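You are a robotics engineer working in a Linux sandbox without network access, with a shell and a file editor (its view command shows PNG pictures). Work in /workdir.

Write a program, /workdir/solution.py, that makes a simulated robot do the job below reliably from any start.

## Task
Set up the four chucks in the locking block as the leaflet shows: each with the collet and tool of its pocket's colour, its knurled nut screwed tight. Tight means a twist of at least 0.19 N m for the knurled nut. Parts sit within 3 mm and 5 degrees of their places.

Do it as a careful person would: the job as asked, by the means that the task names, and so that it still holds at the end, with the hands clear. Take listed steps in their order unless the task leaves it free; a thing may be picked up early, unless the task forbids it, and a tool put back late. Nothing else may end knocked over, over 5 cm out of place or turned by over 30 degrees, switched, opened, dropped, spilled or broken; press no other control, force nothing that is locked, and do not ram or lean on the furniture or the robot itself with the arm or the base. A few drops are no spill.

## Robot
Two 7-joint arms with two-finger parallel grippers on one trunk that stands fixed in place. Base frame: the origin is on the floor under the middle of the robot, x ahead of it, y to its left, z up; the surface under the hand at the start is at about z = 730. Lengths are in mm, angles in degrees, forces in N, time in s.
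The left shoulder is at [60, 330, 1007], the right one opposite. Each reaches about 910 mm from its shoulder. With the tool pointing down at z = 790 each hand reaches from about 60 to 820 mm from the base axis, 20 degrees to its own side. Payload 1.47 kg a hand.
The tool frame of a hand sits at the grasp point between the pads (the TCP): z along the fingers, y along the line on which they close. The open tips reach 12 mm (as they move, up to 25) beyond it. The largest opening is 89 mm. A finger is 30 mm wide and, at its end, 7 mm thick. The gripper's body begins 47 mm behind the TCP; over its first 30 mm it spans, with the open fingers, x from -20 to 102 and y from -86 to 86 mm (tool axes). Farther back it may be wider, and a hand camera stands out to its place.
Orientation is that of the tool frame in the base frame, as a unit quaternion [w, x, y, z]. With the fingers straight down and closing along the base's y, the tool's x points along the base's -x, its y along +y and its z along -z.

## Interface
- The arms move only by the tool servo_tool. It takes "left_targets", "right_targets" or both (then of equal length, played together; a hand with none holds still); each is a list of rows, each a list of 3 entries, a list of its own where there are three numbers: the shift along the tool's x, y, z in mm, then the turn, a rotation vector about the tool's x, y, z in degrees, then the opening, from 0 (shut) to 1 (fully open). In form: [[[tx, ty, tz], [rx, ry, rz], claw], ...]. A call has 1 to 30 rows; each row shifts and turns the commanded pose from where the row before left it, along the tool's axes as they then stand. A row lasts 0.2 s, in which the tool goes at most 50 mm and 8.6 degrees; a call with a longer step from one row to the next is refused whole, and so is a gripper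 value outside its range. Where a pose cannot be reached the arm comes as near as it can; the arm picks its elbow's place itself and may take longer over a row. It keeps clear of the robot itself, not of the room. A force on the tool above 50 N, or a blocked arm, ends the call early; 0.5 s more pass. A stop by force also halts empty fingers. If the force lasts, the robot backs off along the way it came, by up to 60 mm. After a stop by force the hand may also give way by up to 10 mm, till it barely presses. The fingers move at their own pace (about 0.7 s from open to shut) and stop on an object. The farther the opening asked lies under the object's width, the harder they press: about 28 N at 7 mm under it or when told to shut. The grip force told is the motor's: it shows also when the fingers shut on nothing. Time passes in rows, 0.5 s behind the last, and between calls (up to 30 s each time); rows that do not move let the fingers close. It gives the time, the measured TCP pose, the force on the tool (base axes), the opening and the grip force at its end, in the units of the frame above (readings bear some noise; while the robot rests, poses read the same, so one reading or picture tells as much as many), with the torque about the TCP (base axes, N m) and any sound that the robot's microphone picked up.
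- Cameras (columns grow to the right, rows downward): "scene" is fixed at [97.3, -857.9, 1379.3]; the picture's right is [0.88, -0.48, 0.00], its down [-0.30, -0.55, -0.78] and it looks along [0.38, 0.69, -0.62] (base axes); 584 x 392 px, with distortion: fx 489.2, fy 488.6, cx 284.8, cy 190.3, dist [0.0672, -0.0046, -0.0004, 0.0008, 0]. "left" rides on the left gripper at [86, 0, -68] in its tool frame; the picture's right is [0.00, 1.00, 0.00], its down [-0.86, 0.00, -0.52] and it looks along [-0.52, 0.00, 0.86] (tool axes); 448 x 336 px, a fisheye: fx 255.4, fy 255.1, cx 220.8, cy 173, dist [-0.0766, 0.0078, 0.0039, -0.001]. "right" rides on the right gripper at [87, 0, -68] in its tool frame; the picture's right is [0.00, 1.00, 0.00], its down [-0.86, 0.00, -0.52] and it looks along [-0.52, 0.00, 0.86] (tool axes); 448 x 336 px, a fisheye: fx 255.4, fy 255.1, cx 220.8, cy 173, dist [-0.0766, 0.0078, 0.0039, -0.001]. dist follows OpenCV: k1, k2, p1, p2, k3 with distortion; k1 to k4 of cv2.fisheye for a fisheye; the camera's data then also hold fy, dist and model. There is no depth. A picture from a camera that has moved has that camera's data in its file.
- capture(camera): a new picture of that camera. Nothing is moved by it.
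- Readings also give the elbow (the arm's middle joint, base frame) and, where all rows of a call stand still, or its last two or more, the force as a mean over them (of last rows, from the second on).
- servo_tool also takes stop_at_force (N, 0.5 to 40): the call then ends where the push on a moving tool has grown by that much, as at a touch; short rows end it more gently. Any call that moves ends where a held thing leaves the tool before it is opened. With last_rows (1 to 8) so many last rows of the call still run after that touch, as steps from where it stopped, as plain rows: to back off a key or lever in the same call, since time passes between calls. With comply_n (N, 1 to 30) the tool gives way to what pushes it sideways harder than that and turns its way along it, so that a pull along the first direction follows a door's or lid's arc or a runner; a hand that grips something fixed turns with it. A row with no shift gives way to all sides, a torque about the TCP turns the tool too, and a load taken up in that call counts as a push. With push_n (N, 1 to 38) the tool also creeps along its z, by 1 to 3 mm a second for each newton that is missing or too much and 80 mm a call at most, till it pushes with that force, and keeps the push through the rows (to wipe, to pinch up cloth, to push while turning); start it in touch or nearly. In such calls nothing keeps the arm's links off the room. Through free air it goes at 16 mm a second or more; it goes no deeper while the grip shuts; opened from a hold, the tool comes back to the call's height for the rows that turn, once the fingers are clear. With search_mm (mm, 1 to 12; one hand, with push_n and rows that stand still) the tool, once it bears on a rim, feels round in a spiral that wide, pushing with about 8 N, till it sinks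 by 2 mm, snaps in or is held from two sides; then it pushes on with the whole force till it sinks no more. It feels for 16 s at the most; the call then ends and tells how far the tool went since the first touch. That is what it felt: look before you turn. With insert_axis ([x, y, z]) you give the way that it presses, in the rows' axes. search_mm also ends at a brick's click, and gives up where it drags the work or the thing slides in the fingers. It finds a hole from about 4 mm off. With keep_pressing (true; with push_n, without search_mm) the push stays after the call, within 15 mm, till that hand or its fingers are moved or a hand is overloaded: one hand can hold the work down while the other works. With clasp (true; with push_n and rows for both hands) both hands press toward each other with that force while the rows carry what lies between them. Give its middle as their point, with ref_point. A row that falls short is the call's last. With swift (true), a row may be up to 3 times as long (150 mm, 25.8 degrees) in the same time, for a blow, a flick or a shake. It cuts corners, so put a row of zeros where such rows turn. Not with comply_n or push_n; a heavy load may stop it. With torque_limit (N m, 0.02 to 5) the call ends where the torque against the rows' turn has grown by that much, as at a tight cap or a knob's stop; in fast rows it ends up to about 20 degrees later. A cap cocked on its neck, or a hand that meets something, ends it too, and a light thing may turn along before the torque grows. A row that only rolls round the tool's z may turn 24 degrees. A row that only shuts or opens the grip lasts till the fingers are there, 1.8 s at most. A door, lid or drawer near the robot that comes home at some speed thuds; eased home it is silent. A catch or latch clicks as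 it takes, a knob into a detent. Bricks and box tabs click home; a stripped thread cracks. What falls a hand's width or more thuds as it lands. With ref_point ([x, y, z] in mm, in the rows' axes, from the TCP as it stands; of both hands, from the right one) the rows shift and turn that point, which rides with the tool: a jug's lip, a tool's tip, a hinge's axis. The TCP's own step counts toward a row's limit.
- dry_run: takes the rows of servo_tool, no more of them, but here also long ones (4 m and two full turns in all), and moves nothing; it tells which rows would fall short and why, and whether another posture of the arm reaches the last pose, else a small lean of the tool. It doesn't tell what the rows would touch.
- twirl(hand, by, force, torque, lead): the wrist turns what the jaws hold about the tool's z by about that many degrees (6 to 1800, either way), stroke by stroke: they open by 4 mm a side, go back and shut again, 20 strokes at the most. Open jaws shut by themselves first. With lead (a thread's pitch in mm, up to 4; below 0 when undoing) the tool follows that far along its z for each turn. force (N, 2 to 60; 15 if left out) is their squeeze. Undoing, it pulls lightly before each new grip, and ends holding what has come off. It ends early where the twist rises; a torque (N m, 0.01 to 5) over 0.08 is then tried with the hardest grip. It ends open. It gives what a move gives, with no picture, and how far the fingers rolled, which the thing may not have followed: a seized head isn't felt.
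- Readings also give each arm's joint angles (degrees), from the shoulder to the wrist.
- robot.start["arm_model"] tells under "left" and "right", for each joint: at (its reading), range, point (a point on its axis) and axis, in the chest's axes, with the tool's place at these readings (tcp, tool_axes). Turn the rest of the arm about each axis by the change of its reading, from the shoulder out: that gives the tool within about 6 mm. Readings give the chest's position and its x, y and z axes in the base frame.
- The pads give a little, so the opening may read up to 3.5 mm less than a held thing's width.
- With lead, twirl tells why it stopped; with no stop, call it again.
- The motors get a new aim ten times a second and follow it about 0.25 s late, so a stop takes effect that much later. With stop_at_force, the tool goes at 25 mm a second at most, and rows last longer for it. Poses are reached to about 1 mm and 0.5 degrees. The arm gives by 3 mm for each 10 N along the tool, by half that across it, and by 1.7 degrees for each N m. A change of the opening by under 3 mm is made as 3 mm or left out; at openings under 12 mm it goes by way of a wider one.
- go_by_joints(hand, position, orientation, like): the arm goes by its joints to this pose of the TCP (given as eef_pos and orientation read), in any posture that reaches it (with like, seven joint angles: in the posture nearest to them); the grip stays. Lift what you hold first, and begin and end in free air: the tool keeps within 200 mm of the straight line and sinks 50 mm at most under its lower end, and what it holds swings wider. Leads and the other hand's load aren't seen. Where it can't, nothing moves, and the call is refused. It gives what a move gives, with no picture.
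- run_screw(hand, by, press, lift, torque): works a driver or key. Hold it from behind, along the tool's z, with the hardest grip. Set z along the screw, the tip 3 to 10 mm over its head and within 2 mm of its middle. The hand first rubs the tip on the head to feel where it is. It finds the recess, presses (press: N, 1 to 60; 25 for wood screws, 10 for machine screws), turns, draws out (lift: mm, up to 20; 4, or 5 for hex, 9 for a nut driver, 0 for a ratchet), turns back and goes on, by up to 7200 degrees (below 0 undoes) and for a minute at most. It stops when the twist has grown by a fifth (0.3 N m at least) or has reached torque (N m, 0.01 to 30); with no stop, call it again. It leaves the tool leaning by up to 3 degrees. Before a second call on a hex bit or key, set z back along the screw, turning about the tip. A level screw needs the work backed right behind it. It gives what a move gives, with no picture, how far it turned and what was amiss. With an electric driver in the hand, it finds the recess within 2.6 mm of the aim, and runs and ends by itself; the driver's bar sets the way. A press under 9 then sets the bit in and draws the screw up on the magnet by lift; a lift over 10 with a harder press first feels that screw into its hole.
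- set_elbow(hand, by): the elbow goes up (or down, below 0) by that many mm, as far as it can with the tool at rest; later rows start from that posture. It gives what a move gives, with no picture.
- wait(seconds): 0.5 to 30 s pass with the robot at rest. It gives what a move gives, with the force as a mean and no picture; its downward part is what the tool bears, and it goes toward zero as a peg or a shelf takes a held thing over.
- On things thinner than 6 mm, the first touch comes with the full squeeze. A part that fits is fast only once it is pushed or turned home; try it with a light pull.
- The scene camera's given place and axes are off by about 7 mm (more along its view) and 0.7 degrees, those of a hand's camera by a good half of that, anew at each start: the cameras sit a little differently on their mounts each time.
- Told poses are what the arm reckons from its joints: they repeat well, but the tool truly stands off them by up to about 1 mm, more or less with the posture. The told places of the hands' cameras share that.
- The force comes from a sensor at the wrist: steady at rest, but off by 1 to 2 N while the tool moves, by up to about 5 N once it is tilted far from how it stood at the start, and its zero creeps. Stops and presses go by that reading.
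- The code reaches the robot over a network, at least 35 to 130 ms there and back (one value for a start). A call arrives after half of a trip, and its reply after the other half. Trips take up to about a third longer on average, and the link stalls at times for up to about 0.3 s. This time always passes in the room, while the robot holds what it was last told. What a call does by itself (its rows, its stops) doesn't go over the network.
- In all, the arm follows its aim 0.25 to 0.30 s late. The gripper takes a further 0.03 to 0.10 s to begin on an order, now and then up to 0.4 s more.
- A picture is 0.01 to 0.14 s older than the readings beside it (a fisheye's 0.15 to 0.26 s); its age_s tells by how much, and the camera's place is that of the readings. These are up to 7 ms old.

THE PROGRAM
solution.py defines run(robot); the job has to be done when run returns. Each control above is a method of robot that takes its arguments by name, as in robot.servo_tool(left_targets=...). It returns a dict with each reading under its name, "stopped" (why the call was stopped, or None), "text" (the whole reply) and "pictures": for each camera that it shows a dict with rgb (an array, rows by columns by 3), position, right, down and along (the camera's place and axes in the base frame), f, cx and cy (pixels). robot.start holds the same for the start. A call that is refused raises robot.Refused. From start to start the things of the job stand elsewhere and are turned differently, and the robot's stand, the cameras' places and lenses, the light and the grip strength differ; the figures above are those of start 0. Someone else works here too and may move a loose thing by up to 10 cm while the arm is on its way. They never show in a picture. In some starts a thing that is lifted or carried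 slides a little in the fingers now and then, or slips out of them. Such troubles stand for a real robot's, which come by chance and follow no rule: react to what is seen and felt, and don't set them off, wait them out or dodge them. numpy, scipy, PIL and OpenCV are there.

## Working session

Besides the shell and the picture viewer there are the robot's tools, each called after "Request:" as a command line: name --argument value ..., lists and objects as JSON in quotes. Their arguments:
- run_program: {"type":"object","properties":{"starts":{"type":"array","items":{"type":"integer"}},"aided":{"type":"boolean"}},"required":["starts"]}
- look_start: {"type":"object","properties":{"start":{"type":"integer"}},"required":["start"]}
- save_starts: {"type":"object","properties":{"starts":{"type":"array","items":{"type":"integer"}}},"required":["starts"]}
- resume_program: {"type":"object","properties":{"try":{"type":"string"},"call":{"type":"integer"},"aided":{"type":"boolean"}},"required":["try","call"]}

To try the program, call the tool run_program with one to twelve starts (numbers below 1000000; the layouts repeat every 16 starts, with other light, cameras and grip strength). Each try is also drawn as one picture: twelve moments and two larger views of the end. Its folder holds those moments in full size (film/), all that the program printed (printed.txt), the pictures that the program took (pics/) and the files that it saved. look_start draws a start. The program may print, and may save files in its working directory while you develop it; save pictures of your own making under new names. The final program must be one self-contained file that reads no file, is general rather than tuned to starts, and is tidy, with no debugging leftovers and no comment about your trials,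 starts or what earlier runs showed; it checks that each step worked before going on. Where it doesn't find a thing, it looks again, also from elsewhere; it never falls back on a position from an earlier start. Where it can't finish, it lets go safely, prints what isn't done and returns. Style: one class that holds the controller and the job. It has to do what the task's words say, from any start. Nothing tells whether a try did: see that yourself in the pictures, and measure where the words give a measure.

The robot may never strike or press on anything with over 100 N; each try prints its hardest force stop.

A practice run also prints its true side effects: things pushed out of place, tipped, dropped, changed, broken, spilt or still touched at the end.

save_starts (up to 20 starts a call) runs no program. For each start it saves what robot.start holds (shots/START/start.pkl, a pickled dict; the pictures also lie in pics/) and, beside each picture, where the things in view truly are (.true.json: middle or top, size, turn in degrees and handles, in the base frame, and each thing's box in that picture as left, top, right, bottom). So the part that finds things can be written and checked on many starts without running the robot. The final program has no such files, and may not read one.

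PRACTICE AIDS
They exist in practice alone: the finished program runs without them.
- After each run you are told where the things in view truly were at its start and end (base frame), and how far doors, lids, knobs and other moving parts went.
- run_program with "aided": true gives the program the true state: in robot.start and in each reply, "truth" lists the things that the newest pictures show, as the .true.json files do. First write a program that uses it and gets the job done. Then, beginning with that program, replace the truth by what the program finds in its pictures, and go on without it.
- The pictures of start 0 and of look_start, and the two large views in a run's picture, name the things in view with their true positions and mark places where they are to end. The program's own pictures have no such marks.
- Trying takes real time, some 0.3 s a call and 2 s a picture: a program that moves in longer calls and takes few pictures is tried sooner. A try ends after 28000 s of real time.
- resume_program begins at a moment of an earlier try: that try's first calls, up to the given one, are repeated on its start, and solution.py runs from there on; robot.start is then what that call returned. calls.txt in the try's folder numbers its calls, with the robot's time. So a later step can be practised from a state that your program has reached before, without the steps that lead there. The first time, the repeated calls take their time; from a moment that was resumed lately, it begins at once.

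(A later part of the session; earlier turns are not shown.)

```bash
cd /workdir/src; cat s3_plan.py s4_class.py
```

```text
# ---------------------------------------------------------------------------------------------- room and reach

def raised(frame, by):
    return pose(UP * by) @ frame


def terrain(leaflet, parts):
    """Height maps of all that is on the table, widened for the fingers, for the hand's body and for the arm."""
    width = LEAFLET.width / 2 + 10 if leaflet is not None else 450
    leaflet = pose((150, 0, TABLE_TOP)) @ turned('y', LEAFLET.lean) if leaflet is None else leaflet
    clouds = [carried(leaflet, grid([-10, 0], np.arange(-width, width, 3), np.arange(0, LEAFLET.length, 3)))]
    cloud = np.vstack(clouds + [carried(part.pose, skin_of(part.model)) for part in parts])
    height = fixture_map().copy()
    np.maximum.at(height, map_cells(cloud), cloud[:, 2])
    fine, wide, far = [cv2.dilate(height, cv2.getStructuringElement(shape, (size, size)))
                       for shape, size in ((cv2.MORPH_CROSS, 3), (cv2.MORPH_ELLIPSE, 11), (cv2.MORPH_RECT, 49))]
    return Record(fine=fine, wide=wide, far=far)


def room_over(height, frames, points):
    """For each of many poses, how far the points that it carries stay over a height map."""
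    placed = carried(frames.astype(np.float32), points.astype(np.float32))
    return (placed[..., 2] - height[map_cells(placed)]).min(-1)


@lru_cache(None)
def finger_points(width):
    return np.vstack([box_skin(low, high, 5 if high[2] > finger_tip(width) - 10 else 8)
                      for low, high in finger_boxes(width)])


@lru_cache(None)
def body_points():
    return np.vstack([box_skin(low, high, 14 if high[2] > -100 else 24) for low, high in BODY_BOXES])


def hand_room(ground, frames, widths):
    """How far the hand could sink from each of many poses, at any of some openings."""
    fingers = np.vstack([finger_points(round(width)) for width in widths])
    return np.minimum(room_over(ground.fine, frames, fingers), room_over(ground.wide, frames, body_points()))


def letting_go(ground, model, seat, places, slack=0.0):
    """For many tool poses at a seat: what it costs to let go there, and how far short of them the hand must stay."""
    width = grip_width(model)
    drop = np.maximum(1 - hand_room(ground, places, (width, width + 9)), 0)
    return np.where(drop <= KINDS[model[0]].drop * seat.final + slack, 1.5 * drop + seat.cost, np.inf), drop


def turns_about_z(first=0.0):
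    return np.array([turned('z', first + 15 * k) for k in range(24)])


def turn_angles(frames, frame):
    """By how much each of many poses is turned against one."""
    return np.degrees(np.arccos(np.clip((np.sum(frames[:, :3, :3] * frame[:3, :3], (1, 2)) - 1) / 2, -1, 1)))


def grip_width(model):
    return KINDS[model[0]].width or 2.0 * OUTLINES[model][1][0]


@lru_cache(None)
def grips(model):
    """The ways to hold a part, the best first: a cost, the hand's slant to the part's axis, its pose on the part."""
    kind, width = KINDS[model[0]], grip_width(model)
    tip, heights, skin = finger_tip(width), np.arange(*kind.zone) + 0.5, skin_of(model, 3.0)
    boxes = [np.sort(box, 0) for box in finger_boxes(width + 1.5) + BODY_BOXES]
    found = []
    for slant, aim, across, deep in product(range(-105, 106, 15), kind.aims, (0, -6, 6, -11, 11), (3, 6, 11)):
        frame = pose(UP * aim) @ turned('y', 180 + slant) @ pose((-across, 0, deep - tip))
        x, _, z = carried(inverse(frame), heights[:, None] * UP).T
        held = np.mean((np.abs(x) < 14) & (z < tip - 1.5) & (z > tip - 38))
        points = carried(inverse(frame), skin)
        if held < 0.2 or any(((points > low - (2, 0, 2)) & (points < high + (2, 0, 2))).all(1).any() for low, high in boxes):
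            continue
        found.append((abs(slant) / 3 + 15 * (1 - held) + abs(across) * (0.3 if slant == 0 else 0.1) + deep / 50,
                      slant, frame))
    return sorted(found, key=lambda grip: grip[0])


def arm_chain(model, joints):
    """For many postures: a point on each joint's axis, the axes, and the tool's pose, in the chest's frame."""
    turn, shift = np.tile(np.eye(3), (len(joints), 1, 1)), np.zeros((len(joints), 3))
    points, axes = [], []
    for axis, point, angles in zip(unit(model['axis']), np.array(model['point']), np.radians(joints - model['at']).T):
        points.append(turn @ point + shift)
        axes.append(turn @ axis)
        turn = turn @ Rotation.from_rotvec(angles[:, None] * axis).as_matrix()
        shift = points[-1] - turn @ point
    tools = np.tile(np.eye(4), (len(joints), 1, 1))
    tools[:, :3, :3], tools[:, :3, 3] = turn @ np.transpose(model['tool_axes']), turn @ np.array(model['tcp']) + shift
    return np.stack(points, 1), np.stack(axes, 1), tools


def arm_postures(model, side, goals, joints=None, rounds=30):
    """Postures with the elbow up for many tool poses in the chest's frame, and whether each gets there."""
    tidy = joints is None
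    if tidy:
        outward = goals[:, :3, 3] - 240 * goals[:, :3, 2] - model['point'][0]
        bearing, camera = [np.degrees(np.arctan2(v[:, 1], v[:, 0]))
                           for v in (outward, goals[:, :3, 0] * -goals[:, 2:3, 2] + goals[:, :3, 2] * goals[:, 2:3, 0])]
        joints = np.tile([0.0, 10, 0, 100, 0, 60, 0], (len(goals), 1))
        joints[:, 0], joints[:, 6] = -side * bearing, (side * ((camera - bearing + 180) % 360 - 180)).clip(-150, 150)
    low, high = np.transpose(model['range'])
    low, high = np.minimum(low + (8, 8, 8, 30, 8, 8, 12), joints), np.maximum(high - (8, 8, 8, 5, 8, 8, 12), joints)
    for left in range(rounds, 0, -1):
        points, axes, tools = arm_chain(model, joints)
        twist = Rotation.from_matrix(goals[:, :3, :3] @ tools[:, :3, :3].transpose(0, 2, 1)).as_rotvec()
        error = np.hstack([(goals - tools)[:, :3, 3] / 300, twist])[..., None]
        rates = np.concatenate([np.cross(axes, tools[:, None, :3, 3] - points) / 300, axes], 2)
        wish = np.radians(joints * (0, 0, -0.5, 0, 0, 0, 0))[..., None] * (tidy and left > 8)
        jacobian = rates.transpose(0, 2, 1)
        step = (rates @ np.linalg.solve(jacobian @ rates + 1e-3 * np.eye(6), error - jacobian @ wish) + wish)[..., 0]
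        step *= np.minimum(1, 0.4 / np.abs(step).max(1, keepdims=True).clip(1e-9))
        joints = (joints + np.degrees(step)).clip(low, high)
    return joints, np.linalg.norm(error[..., 0], axis=1) < 0.003


def strain(joints):
    """A cost for postures that leave the arm little freedom or take it across the trunk."""
    swing, _, twist, elbow, wrist, _, roll = joints.T
    return (np.maximum(np.abs(roll) - 100, 0) / 8 + np.abs(roll) / 90 + np.abs(wrist) / 30 + np.abs(twist) / 10
            + np.maximum(55 - elbow, 0) / 4 + np.maximum(elbow - 150, 0) / 4 + np.maximum(swing - 55, 0) / 2)


def squared(hold):
    """A part's pose in the tool frame once the pads have brought its axis into the plane between them."""
    grip = carried(hold, UP * np.dot(hold[:3, 2], 15 * UP - hold[:3, 3]))
    frame = pose_along((0, 0, 0), hold[:3, 2] * (1, 0, 1), hold[:3, 0])
    frame[:3, 3] = grip * (1, 0, 1) - frame[:3, 2] * np.dot(grip - hold[:3, 3], hold[:3, 2])
    return frame


def name_of(part):
    kind, colour = part.model
    return kind if colour is None else COLOURS[colour] + ' ' + kind


class ChuckSetter:
    """Finds the parts with the hand cameras and puts them together in the leaflet's order."""

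    def __init__(self, robot):
        self.robot = robot
        self.state = dict(robot.start)
        self.arms = robot.start['arm_model']
        self.chest = pose(self.state['chest position'])
        self.chest[:3, :3] = np.transpose(self.state['chest axes'])
        self.opening = {hand: min(self.state[hand + '_width'], FULL_OPENING) for hand in SIDES}
        # Each arm reckons its own place a little differently, so each has its own idea of where the site is.
        self.site = {hand: pose((500, 0, 742)) for hand in SIDES}
        self.camera_error = {hand: np.zeros(6) for hand in SIDES}
        self.camera_seat = {hand: inverse(self.told_pose(hand)) @ self.start_view(hand).mount for hand in SIDES}
        self.woods = {hand: [] for hand in SIDES}
        self.leaflet = None
        self.parts = []
        self.stacks = [[] for _ in POCKETS]
        self.tight = [False for _ in POCKETS]
        self.load = None
        self.parked = set()
        self.failures = []
        self.jolted = False

    def told_pose(self, hand):
        w, x, y, z = self.state[hand + '_orientation']
        return pose(self.state[hand + '_eef_pos'], Rotation.from_quat([x, y, z, w]).as_rotvec(degrees=True))

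    def tool(self, hand):
        return inverse(self.site[hand]) @ self.told_pose(hand)

    def width(self, hand):
        return self.state[hand + '_width']

    def joints(self, hand):
        return np.array(self.state[hand + '_joint angles'])

    def start_view(self, hand):
        return make_view(hand, self.robot.start['pictures'][hand], self.robot.start[hand + '_width'])

    # ------------------------------------------------------------------------------------------ the site

    def aim(self, view):
        """Place a view's camera in the site by what is known so far."""
        error, mount = self.camera_error[view.hand], inverse(self.site[view.hand]) @ view.mount
        view.eye, view.tool = mount @ pose(error[:3], error[3:]), mount @ inverse(self.camera_seat[view.hand])
        view.clear = clear_pixels(view, view.tool, 2 if error.any() else 12)
        return view

    def read(self, view):
        """Work out what a view would show without any parts, and what its pixels look like."""
        view.bare_depth, view.bare_look = fixture_backdrop(self.aim(view), self.leaflet)
        board, woods = view.rgb[(view.bare_look == WOOD) & (view.clear > 0)], self.woods[view.hand]
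        if len(board) > 3000:
            woods.append(np.median(board, 0))
        wood = np.median(woods, 0) if woods else np.array([150.0, 132.0, 102.0])
        if len(board) > 3000:
            wood = wood * np.clip(woods[-1].sum() / wood.sum(), 0.88, 1.2)
        view.like, view.sprites = likeness(view, wood), {}
        stage(view, [])
        return view

    def find_block(self, views):
        """Put the site where the row of colour labels and pockets is; False if the views don't show it."""
        xs, ys = np.arange(-300, 500, 3), np.arange(-600, 600, 3)
        plane = grid(xs, ys, [BLOCK_TOP])
        maps = np.zeros((BLACK + 1, len(xs), len(ys)), np.float32)
        for view in map(self.aim, views):
            like = likeness(view, np.percentile(view.rgb[..., 1], 80) * np.array([1.12, 1, 0.8]))
            label = np.where(view.clear, like.argmax(0), UNKNOWN).astype(np.uint8)
            for material, layer in enumerate(maps):
                shown = sample(np.float32(label == material), project(view, plane)).reshape(layer.shape)
                np.maximum(layer, cv2.GaussianBlur(shown, (0, 0), 1.2), out=layer)
        marks = [(c, -34, y + dy) for c, (_, y) in enumerate(POCKETS) for dy in (-12, 0, 12)]
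        marks += [(BLACK, x, y) for x, y in POCKETS]
        fits = []
        for yaw in range(-20, 21, 2):
            score = sum(np.roll(maps[material], -np.rint(carried(turned('z', yaw), (x, y, 0))[:2] / 3).astype(int),
                                (0, 1)) for material, x, y in marks) / len(marks)
            row, column = np.unravel_index(score.argmax(), score.shape)
            fits.append((score.max(), xs[row], ys[column], yaw))
        score, x, y, yaw = max(fits)
        if score > 0.45:
            self.site = {hand: site @ pose((x, y, 0), yaw * UP) for hand, site in self.site.items()}
        return score > 0.45

    def calibrate(self, hand, views, height_slack):
        """Fit an arm's site and its camera's mount to the fixtures' edges; tells which share of them then fits."""
        contour, first = fixture_contour(), self.site[hand]
        slack = np.array([10, 10, height_slack, 2, 3, 3, 6, 0.5, 0.5, 0.5])

        def apply(values):
            self.site[hand], self.camera_error[hand] = first @ pose(values[:3], values[3] * UP), values[4:]
            for view in views:
                view.eye = inverse(self.site[hand]) @ view.mount @ pose(values[4:7], values[7:])

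        def misses(values):
            apply(values * slack)
            return np.concatenate([edge_misses(view, *found) for view, found in zip(views, edges)] + [values])

        values = np.concatenate([np.zeros(4), self.camera_error[hand]]) / slack
        for reach in (9, 6, 4, 3, 2):
            edges = [matched_edges(view, contour, reach) for view in map(self.aim, views)]
            values = least_squares(misses, values, loss='cauchy', f_scale=reach / 5, max_nfev=8).x
            apply(values * slack)
        shown = sum(np.count_nonzero(sample(view.clear, project(view, contour[:, :3]))) for view in views)
        return np.exp(-misses(values) ** 2).sum() / max(shown, 1)

    def calibrate_afresh(self, hand, views):
        """Calibrate an arm from the block's rough place, or from places round it till the edges fit."""
        rough = self.site[hand]
        for shift in sorted(grid((0, -10, 10), (0, -10, 10), (0, -10, 10)), key=np.linalg.norm):
            self.site[hand], self.camera_error[hand] = rough @ pose(shift), np.zeros(6)
            if self.calibrate(hand, views, 10.0) > 0.55:
                return
        raise RuntimeError('the pictures of the %s hand do not fit the board' % hand)

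    def find_leaflet(self, views):
        """Find the leaning leaflet, which stands in the hands' way behind the board."""
        yaws = np.arange(-20, 21, 2.5)
        places = grid(np.arange(130, 300, 6), np.arange(-240, 241, 12), [TABLE_TOP])
        face = grid([0], np.linspace(-0.49, 0.49, 15) * LEAFLET.width, (8, 25, 60, 120))
        frames = np.array([turned('z', yaw) @ turned('y', LEAFLET.lean) for yaw in yaws])
        points = np.float32(carried(frames, face) + places[:, None, None])
        score = 0
        for view in views:
            paper = np.maximum(view.like[WHITE], view.like[FLANK]) > view.like[TABLE]
            vote = np.where(paper, 1, -3 * (view.like[TABLE] > 50)) * (view.bare_look == TABLE) * view.clear
            score += sample(np.float32(vote), project(view, points)).sum(2)
        place, yaw = np.unravel_index(score.argmax(), score.shape)
        self.leaflet = pose(places[place]) @ frames[yaw]

    # ------------------------------------------------------------------------------------------ the parts

    def missing(self):
        """The kinds of part of which fewer are known than the job needs."""
        known = [part.model for part in self.parts]
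        return [model for model in OUTLINES if known.count(model) < (4 if model[1] is None else 1)]

    def others(self, part):
        return [other for other in self.parts if other is not part]

    def detect(self, views, rivals=()):
        """Add the missing parts that the views show: the plainest first, those whose edges don't fit last."""
        count, rivals, unsure = None, list(rivals), []
        while self.missing() and count != len(self.parts):
            count = len(self.parts)
            for view in views:
                stage(view, self.parts)
            material = {model: BLACK if model[1] is None else model[1] for model in self.missing()}
            found = seeds(sorted(set(material.values())), views)
            rivals += [fit_at(model, seed, best_views(views, seed, 5))
                       for model in material for seed in found[material[model]] if self.could_be_at(seed)]
            while rivals := self.ranked(rivals, views):
                guess = rivals.pop(0)
                near = best_views(views, patch_of(guess), 6)
                part, share = settle(guess, near, self.final_seats(guess), 30 if guess.model[1] is None else 8)
                score, sight = support(part, near)
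                self.log('found', part, share, score, sight)
                part.sure = share > SURE_SHARE
                if part.sure:
                    self.adopt(part, views)
                elif score > 0.5 * sight:
                    unsure.append((share, part))
        for _, part in sorted(unsure, key=lambda pair: -pair[0]):
            self.adopt(part, views)

    def could_be_at(self, point):
        """Whether a point lies before or beside the leaflet, whose pictures show parts too."""
        behind, across, _ = carried(inverse(self.leaflet), point)
        return behind < -8 or abs(across) > LEAFLET.width / 2 + 30

    def ranked(self, rivals, views):
        """Those of some guesses at missing parts that the views' colours speak for, the strongest first."""
        rivals = [part for part in rivals if part.model in self.missing()]
        supports = [support(part, best_views(views, patch_of(part), 8)) for part in rivals]
        return [rivals[k] for k in np.argsort([-score for score, _ in supports]) if supports[k][0] > 0.25 * supports[k][1]]

    def adopt(self, part, views):
        if part.model in self.missing() and self.could_be_at(patch_of(part)):
            if not any(coincide(part, other) for other in self.parts):
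                self.parts.append(with_slots(part, best_views(views, patch_of(part), 6)))
                for view in views:
                    stage(view, self.parts)

    def review(self, views, point=None):
        """Drop the loose parts that new views speak against or that lie round a point, and find them anew."""
        doubtful = []
        for part in [part for part in self.parts if not part.seated]:
            near = best_views(views, patch_of(part), 4)
            for view in near:
                stage(view, self.others(part))
            score, sight = support(part, near)
            if point is not None and np.linalg.norm(patch_of(part) - point) < 70:
                doubtful.append(part)
            elif len(near) > 1 and sight > 60 and score < 0.12 * sight:
                if polish(part, near, (1, 1, 1, 1, 1, 1), reaches=(3, 2))[1] < PRESENT_SHARE:
                    doubtful.append(part)
        self.parts = [part for part in self.parts if not any(part is other for other in doubtful)]
        self.detect(views, doubtful)

    def confirm(self, part, views):
        """Bring a standing part's pose up to date with new views; False if they don't show it so."""
        for view in views:
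            stage(view, self.others(part))
        fit, share = settle(part, views, self.final_seats(part))
        score, sight = support(fit, views)
        self.log('seen', fit, share, score, sight)
        if score <= 0.15 * sight or share < 0.45 or not is_standing(fit):
            return False
        vars(part).update(vars(with_slots(fit, views)), sure=True)
        return True
```

```bash
cd /workdir/src; cat s5_move.py dev_tail.py
```

```text
    # ------------------------------------------------------------------------------------------ motions

    def call(self, control, **arguments):
        """Use one of the robot's controls and keep its readings."""
        reply = getattr(self.robot, control)(**arguments)
        self.state.update(reply)
        return reply

    def servo(self, hand, rows, **options):
        """Play rows of shifts and turns; tells why they ended early, if they did."""
        rows = [[list(map(float, shift)), list(map(float, turn)), self.opening[hand] / FULL_OPENING]
                for shift, turn in rows]
        for first in range(0, len(rows), 30):
            stopped = self.call('servo_tool', **{hand + '_targets': rows[first:first + 30]}, **options)['stopped']
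            if stopped:
                return stopped
        return None

    def follow(self, hand, frames, **options):
        """Move the tool through poses that lie a row's step apart at the most."""
        steps = zip([self.tool(hand), *frames], frames)
        return self.servo(hand, [(carried(inverse(a), b[:3, 3]), turn_between(a, b)) for a, b in steps], **options)

    def glide(self, hand, goal, step=30.0, **options):
        """Move the tool along a straight line."""
        start = self.tool(hand)
        shift, turn = carried(inverse(start), goal[:3, 3]), turn_between(start, goal)
        count = int(max(np.linalg.norm(shift) / step, np.linalg.norm(turn) / 6)) + 1
        return self.follow(hand, [start @ pose(shift * k / count, turn * k / count) for k in range(1, count + 1)],
                           **options)

    def line_up(self, hand, goal, within=0.5):
        """Move the tool to a pose nearby, till its origin or the lower end of its load is really there."""
        point = self.load.hold[:3, 3] if self.load else np.zeros(3)
        for _ in range(5):
            tool = self.tool(hand)
            miss = carried(goal, point) - carried(tool, point)
            if np.hypot(*miss[:2]) < within and abs(miss[2]) < 1 and np.linalg.norm(turn_between(tool, goal)) < 0.8:
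                return
            self.require_free(self.glide(hand, goal, 15.0))

    def require_free(self, stopped):
        if stopped:
            self.jolted |= 'force' in stopped
            raise RuntimeError('a move ended early: ' + stopped)

    def lower(self, hand, goal, force=5.0, step=3.0):
        """Move gently to a pose; True if something was touched on the way."""
        return self.glide(hand, goal, step, stop_at_force=force) is not None

    def set_fingers(self, hand, opening):
        opening = min(opening, FULL_OPENING)
        if opening != self.opening[hand]:
            self.opening[hand] = opening
            self.servo(hand, [(np.zeros(3), np.zeros(3))])

    def postures(self, hand, goals, joints=None):
        """For many tool poses: the arm's posture, and whether it gets there."""
        return arm_postures(self.arms[hand], SIDES[hand], inverse(self.chest) @ self.site[hand] @ goals, joints)

    def arm_room(self, hand, ground, joints):
        """For many postures: the tool's pose, and how far the forearm stays over all that is on the table."""
        points, _, tools = arm_chain(self.arms[hand], joints)
        chest = inverse(self.site[hand]) @ self.chest
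        forearm = carried(chest, np.linspace(points[:, 3], points[:, 4], 6, axis=1))
        return chest @ tools, (forearm[..., 2] - ground.far[map_cells(forearm)]).min(1) - 60

    def ground(self):
        return terrain(self.leaflet, self.others(self.load and self.load.part))

    def way_room(self, hand, ground, first, last):
        """How far the hand, its load and the forearm stay clear at each step of a move by the joints."""
        tools, room = self.arm_room(hand, ground, np.linspace(first, last, 41))
        points = [body_points(), finger_points(round(self.width(hand)))[::5]]
        if self.load:
            points.append(carried(self.load.hold, skin_of(self.load.part.model, 8.0)))
        return np.minimum(room, room_over(ground.wide, tools, np.vstack(points)))

    def overhead(self, hand, frame, height, joints=None):
        """A pose that the arm reaches over a given one, at a height or more, and its posture."""
        shoulder = carried(inverse(self.site[hand]) @ self.chest, self.arms[hand]['point'][0])
        lift, inward = max(height - frame[2, 3], 0), unit((shoulder - frame[:3, 3]) * (1, 1, 0))
        goals = np.array([pose(lift * (UP + share * inward)) @ frame for share in (0, 0.15, 0.3, 0.5)])
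        joints, reached = self.postures(hand, goals, joints if joints is None else np.tile(joints, (4, 1)))
        return (goals[reached.argmax()], joints[reached.argmax()]) if reached.any() else None

    def travel(self, hand, goal):
        """Take a hand to a pose, rising as far as is needed to clear all on the way."""
        for other in SIDES:
            if other != hand and other not in self.parked:
                self.park(other)
        self.parked.discard(hand)
        self.cross(hand, goal)

    def cross(self, hand, goal):
        ground, start, now = self.ground(), self.tool(hand), self.joints(hand)
        final = self.overhead(hand, goal, -np.inf)
        margin = np.minimum(np.linspace(3, 163, 41), np.linspace(163, 3, 41)).clip(max=20)
        for height in np.arange(min(start[2, 3], goal[2, 3]), 460, 20) if final else ():
            first = self.overhead(hand, start, height, now) if height > start[2, 3] else (start, now)
            last = self.overhead(hand, goal, height, final[1])
            if first and last and (self.way_room(hand, ground, first[1], last[1]) > margin).all():
                if first[0] is not start:
                    self.require_free(self.glide(hand, first[0]))
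                self.sweep(hand, ground, *last)
                if height > goal[2, 3]:
                    self.require_free(self.glide(hand, goal))
                return
        self.log('noway', None, hand, start, goal, now, final)
        raise RuntimeError('there is no clear way for the %s hand' % hand)

    def sweep(self, hand, ground, goal, joints):
        """Bring an arm to a pose and posture by its joints, in legs so short that the robot makes no detour."""
        way = np.linspace(self.joints(hand), joints, 41)
        tools = self.arm_room(hand, ground, way)[0]
        places = tools[:, :3, 3]
        bulge = np.linalg.norm(places - np.linspace(places[0], places[-1], 41), axis=1).max()
        if bulge > 110 or places[:, 2].min() < places[[0, -1], 2].min() - 30:
            self.sweep(hand, ground, tools[20], way[20])
            self.sweep(hand, ground, goal, joints)
            return
        try:
            self.swing(hand, goal, joints)
        except self.robot.Refused:
            self.log('refused', None, hand, way[0], joints)
            self.require_free(self.follow(hand, [*tools[1:-1], goal]))
        self.log('swept', None, hand, (self.tool(hand) - goal)[:3, 3], self.joints(hand) - joints, joints)
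        if np.linalg.norm((self.tool(hand) - goal)[:3, 3]) > 8 or turn_angles(goal[None], self.tool(hand)) > 4:
            raise RuntimeError('the %s arm falls short of its goal' % hand)

    def swing(self, hand, goal, joints):
        goal = self.site[hand] @ goal
        x, y, z, w = Rotation.from_matrix(goal[:3, :3]).as_quat().tolist()
        self.require_free(self.call('go_by_joints', hand=hand, position=goal[:3, 3].tolist(),
                                    orientation=[w, x, y, z], like=joints.tolist())['stopped'])

    def park(self, hand):
        side = SIDES[hand]
        rest = self.chest @ pose((260, 600 * side, 20), 235 * side * UP) @ turned('y', 180)
        self.cross(hand, inverse(self.site[hand]) @ rest)
        self.parked.add(hand)

    # ------------------------------------------------------------------------------------------ looking

    def snap(self, hand):
        """A new view from where a hand is, once it has come to rest."""
        self.call('wait', seconds=0.5)
        return make_view(hand, self.call('capture', camera=hand)['pictures'][hand], self.width(hand))

    def viewpoints(self, hand, point, choices):
        """Tool poses that have a point in the picture's middle, for choices of distance, turn and outward lean."""
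        shoulder = carried(inverse(self.site[hand]) @ self.chest, self.arms[hand]['point'][0])
        bearing = np.degrees(np.arctan2(*(point - shoulder)[1::-1]))
        frames = []
        for distance, turn, lean in choices:
            frame = turned('z', bearing) @ turned('y', -lean) @ turned('z', 180 + SIDES[hand] * turn) @ turned('y', 180)
            frames.append(pose(point - carried(frame @ self.camera_seat[hand], distance * UP)) @ frame)
        return np.array(frames)

    def view_of(self, hand, point, distance, turn, lean):
        """A list with the view of a point taken that way, or an empty one if the arm can't get there."""
        goal = self.viewpoints(hand, np.array(point, float), [(distance, turn, lean)])
        if not self.postures(hand, goal)[1][0]:
            return []
        self.travel(hand, goal[0])
        return [self.snap(hand)]

    def nearer_hand(self, point):
        return 'left' if carried(self.site['left'], point)[1] > 0 else 'right'

    def close_views(self, point, count, views=(), target=None):
        """Add near and open views of a point to those given, each from another side, till there are so many."""
        views, hand = list(views), self.nearer_hand(point)
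        choices = grid((190, 240, 300), np.arange(-150, 151, 30), (0, 20, 40, 55))
        goals, ground = self.viewpoints(hand, point, choices), self.ground()
        joints, reached = self.postures(hand, goals)
        room = np.minimum(room_over(ground.far, goals, np.vstack([body_points(), finger_points(89)])[::9]),
                          self.arm_room(hand, ground, joints)[1])
        eyes = (goals @ self.camera_seat[hand])[:, :3, 3]
        sight = np.linspace(point, eyes, 60, axis=1)[:, 3:]
        hidden = (sight[..., 2] < terrain(self.leaflet, self.others(target)).wide[map_cells(sight)]).sum(1)
        plain = choices[:, 0] / 12 + strain(joints) / 3 + 6 * hidden.clip(max=4)
        plain += np.maximum(angle_between(eyes - point, UP) - 32, 0) / 2 + np.where(reached & (room > 15), 0, np.inf)
        while len(views) < count:
            cost = plain + np.abs(joints - self.joints(hand)).max(1) / 40
            for view in views:
                cost += np.maximum(45 - angle_between(eyes - point, view.eye[:3, 3] - point), 0) / 2
            if not np.isfinite(cost).any():
                raise RuntimeError('the %s hand has no place to look from' % hand)
            self.travel(hand, goals[cost.argmin()])
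            self.set_fingers(hand, FULL_OPENING)
            views.append(self.read(self.snap(hand)))
        return views

    def table_views(self, hand, turn=0):
        """Views straight down on a hand's half of the table."""
        side, views = SIDES[hand], []
        self.set_fingers(hand, FULL_OPENING)
        for x, y in ((-120, 330), (70, 390), (70, 130), (-120, 110)):
            views += self.view_of(hand, (x, side * y, TABLE_TOP), 330, turn, 30 if turn == 0 else 15)
        return views

    def site_views(self, hand):
        """Views of a hand's half of the table and, from all sides, of the block."""
        views = self.table_views(hand)
        for turn, lean in ((0, 5), (80, 15), (150, 10), (-80, 15), (-150, 10)):
            views += self.view_of(hand, (0, 75 * SIDES[hand], BLOCK_TOP), 230, turn, lean)
        return views

    def feel_height(self, hand):
        """Touch the block's top with the fingertips, and put the site at that height."""
        spot = np.array([0, 75.0 * SIDES[hand], BLOCK_TOP])
        goals = np.array([pose(spot, turn * UP) @ turned('y', 180) @ pose(-finger_tip(0) * UP) for turn in (0, 180)])
        joints, reached = self.postures(hand, goals)
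        goal = goals[np.argmin(strain(joints) + 1000 * ~reached)]
        self.travel(hand, raised(goal, 120))
        self.set_fingers(hand, 0.0)
        if not self.lower(hand, raised(goal, 10), step=5.0) and self.lower(hand, raised(goal, -10), 3.0, 0.6):
            self.call('wait', seconds=0.5)
            self.site[hand] = self.site[hand] @ pose(UP * (self.tool(hand) - goal)[2, 3])
        self.glide(hand, raised(goal, 120))
        self.set_fingers(hand, FULL_OPENING)

    def survey(self):
        """Find the block, set the cameras right by it, and find the leaflet and the parts."""
        views = [self.start_view(hand) for hand in SIDES]
        for hand, x in product(SIDES, (-50, 100)):
            if self.find_block(views):
                break
            views += self.view_of(hand, (x, 120 * SIDES[hand], TABLE_TOP), 400, 0, 30)
        else:
            if not self.find_block(views):
                raise RuntimeError('the locking block is not to be seen')
        for hand in SIDES:
            self.site[hand] = self.site['left']
            views += self.site_views(hand)
            own = [view for view in views if view.hand == hand]
            self.calibrate_afresh(hand, own)
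            self.feel_height(hand)
            self.calibrate(hand, own, 0.01)
        self.find_leaflet([self.read(view) for view in views])
        self.detect([self.read(view) for view in views])


# ======================= development only =======================
import pickle as _pk, time as _tm, os as _os, traceback as _tb
np.set_printoptions(suppress=True, linewidth=220, precision=1)
_LOG = open('log.txt', 'w')
import builtins as _b
def print(*a, file=None, flush=None):
    _b.print(*a, file=_LOG, flush=True)
    if file is None: _b.print(*a)
_TN = {'twist drill': 0, 'reamer': 1, 'edge finder': 2, 'spot drill': 3}
def _model(n):
    if n == 'collet chuck': return ('chuck', None)
    if n == 'knurled nut': return ('nut', None)
    if n in _TN: return ('tool', _TN[n])
    if n.endswith(' collet'): return ('collet', COLOURS.index(n.split()[0]))
def centre_of(part): return carried(part.pose, UP * length_of(part.model) / 2)
class Dev(ChuckSetter):
    n = 0; last = None
    def call(self, control, **a):
        self.n += 1
        r = ChuckSetter.call(self, control, **a)
        for h in SIDES:
            if a.get('hand') == h or h + '_targets' in a: self.last = h
        if r.get('stopped') and 'as much as was asked' not in r['stopped']: print('   #%d STOP %s: %s' % (self.n, control, r['stopped'][:150]))
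        for k in r:
            if 'sound' in k or 'heard' in k: print('   #%d %s %s' % (self.n, k, r[k]))
        return r
    def snap(self, hand):
        v = ChuckSetter.snap(self, hand); self.lastpic = (self.n, hand); return v
    def true(self, p):
        T = self.state.get('truth')
        if T is None: return None
        T = T['things'] if isinstance(T, dict) else T
        c = carried(self.site[self.last or 'left'], centre_of(p))
        C = [t for t in T if _model(t['name']) == p.model]
        return min(C, key=lambda t: np.linalg.norm(c - t['centre'])) if C else None
    def err(self, p):
        t = self.true(p); S = self.site[self.last or 'left']; tilt = angle_between(p.pose[:3, 2], UP)
        if t is None: return 'at %s tilt %.0f' % (centre_of(p), tilt)
        W = S @ p.pose; s = 'err %s tilt %.1f/%s' % (carried(S, centre_of(p)) - t['centre'], tilt, t['tilt'])
        if p.model[0] == 'chuck': s += ' spin %.1f' % ((np.degrees(np.arctan2(W[1, 0], W[0, 0])) - t['yaw']) % 180 - 90)
        return s
    def log(self, tag, part, *a):
        h = self.last; s = ''; f = lambda v: ' '.join('%.2f' % x if x < 2 else '%.0f' % x for x in v)
        if part is None:
            print('#%d t%.0f %s' % (self.n, self.state['time_s'], tag), *[x.round(1 if tag != 'noway' else 3).tolist() if isinstance(x, np.ndarray) else x for x in a], file=_LOG); return
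        if tag in ('track', 'hold', 'check'):
            d = inverse(self.tool(h))[:3, :3] @ (patch_of(a[0]) - patch_of(part))
            s = 'mv %s rot %s %s %s' % (d, turn_between(self.tool(h), a[0].pose @ inverse(part.pose) @ self.tool(h)), self.err(a[0]), f(a[1:]))
        elif tag == 'plan':
            m = a[0]; s = 'at %s tilt %.0f %s cost %.0f slant %d open %d -> %s %s' % (centre_of(part), angle_between(part.pose[:3, 2], UP), m.hand, m.cost, m.slant, m.opening, m.seat.pose[:3, 3], m.seat.final)
        elif tag == 'shut': s = 'w %.1f g %.0f' % (self.width(h), self.state[h + '_grip_force'])
        elif tag in ('seen', 'found'): s = '%s %s %s' % (centre_of(part).round(), self.err(part), f(a))
        else: s = ' '.join('%.1f' % x if isinstance(x, float) else str(x) for x in a)
        print('#%d t%.0f %s %s: %s' % (self.n, self.state['time_s'], tag, name_of(part), s), file=self.logfile(), flush=True)
        if tag in ('track', 'hold', 'check', 'seen', 'found'):
            fit = a[0] if tag in ('track', 'hold', 'check') else part
            self.rec.append(dict(tag=tag, pic=self.lastpic, model=part.model, before=part.pose.copy(), after=fit.pose.copy(), true=self.true(fit), width=self.width(h), values=a[fit is not part:],
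                                 others=[Record(**vars(p)) for p in self.others(part)], slots=part.slots_known))
    def logfile(self): return _LOG
    def checkpoint(self, tag):
        d = {k: v for k, v in vars(self).items() if k not in ('robot', 'state', 'rec', 'survey')}; d['state'] = {k: v for k, v in self.state.items() if k != 'pictures'}
        _pk.dump(d, open('ck_%s.pkl' % tag, 'wb')); print('== checkpoint', tag, 'call', self.n, 'cpu %.0f' % _tm.process_time(), file=_LOG)
    def survey(self):
        ChuckSetter.survey(self)
        print('site', {h: s[:3, 3] for h, s in self.site.items()}, self.camera_error, 'leaflet', self.leaflet[:2, 3], 'missing', self.missing(), file=_LOG)
    def advance(self, part):
        self.checkpoint('%04d' % self.n)
        ChuckSetter.advance(self, part)
    def tighten(self, pocket):
        self.checkpoint('%04d' % self.n)
        ChuckSetter.tighten(self, pocket)
def run(robot):
    R = '/workdir/dev/resume.txt'; t0 = _tm.time()
    if _os.path.exists(R) and robot.start['time_s'] > 0:
        J = Dev.__new__(Dev); vars(J).update(_pk.load(open(open(R).read().strip(), 'rb'))); J.robot = robot; J.state.update(robot.start); J.survey = lambda: None
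    else: J = Dev(robot)
    J.rec = []
    try: J.run()
    except Exception: print(_tb.format_exc()[-1200:])
    J.checkpoint('end'); _pk.dump(J.rec, open('rec.pkl', 'wb')); print('real %.0f s' % (_tm.time() - t0))
```

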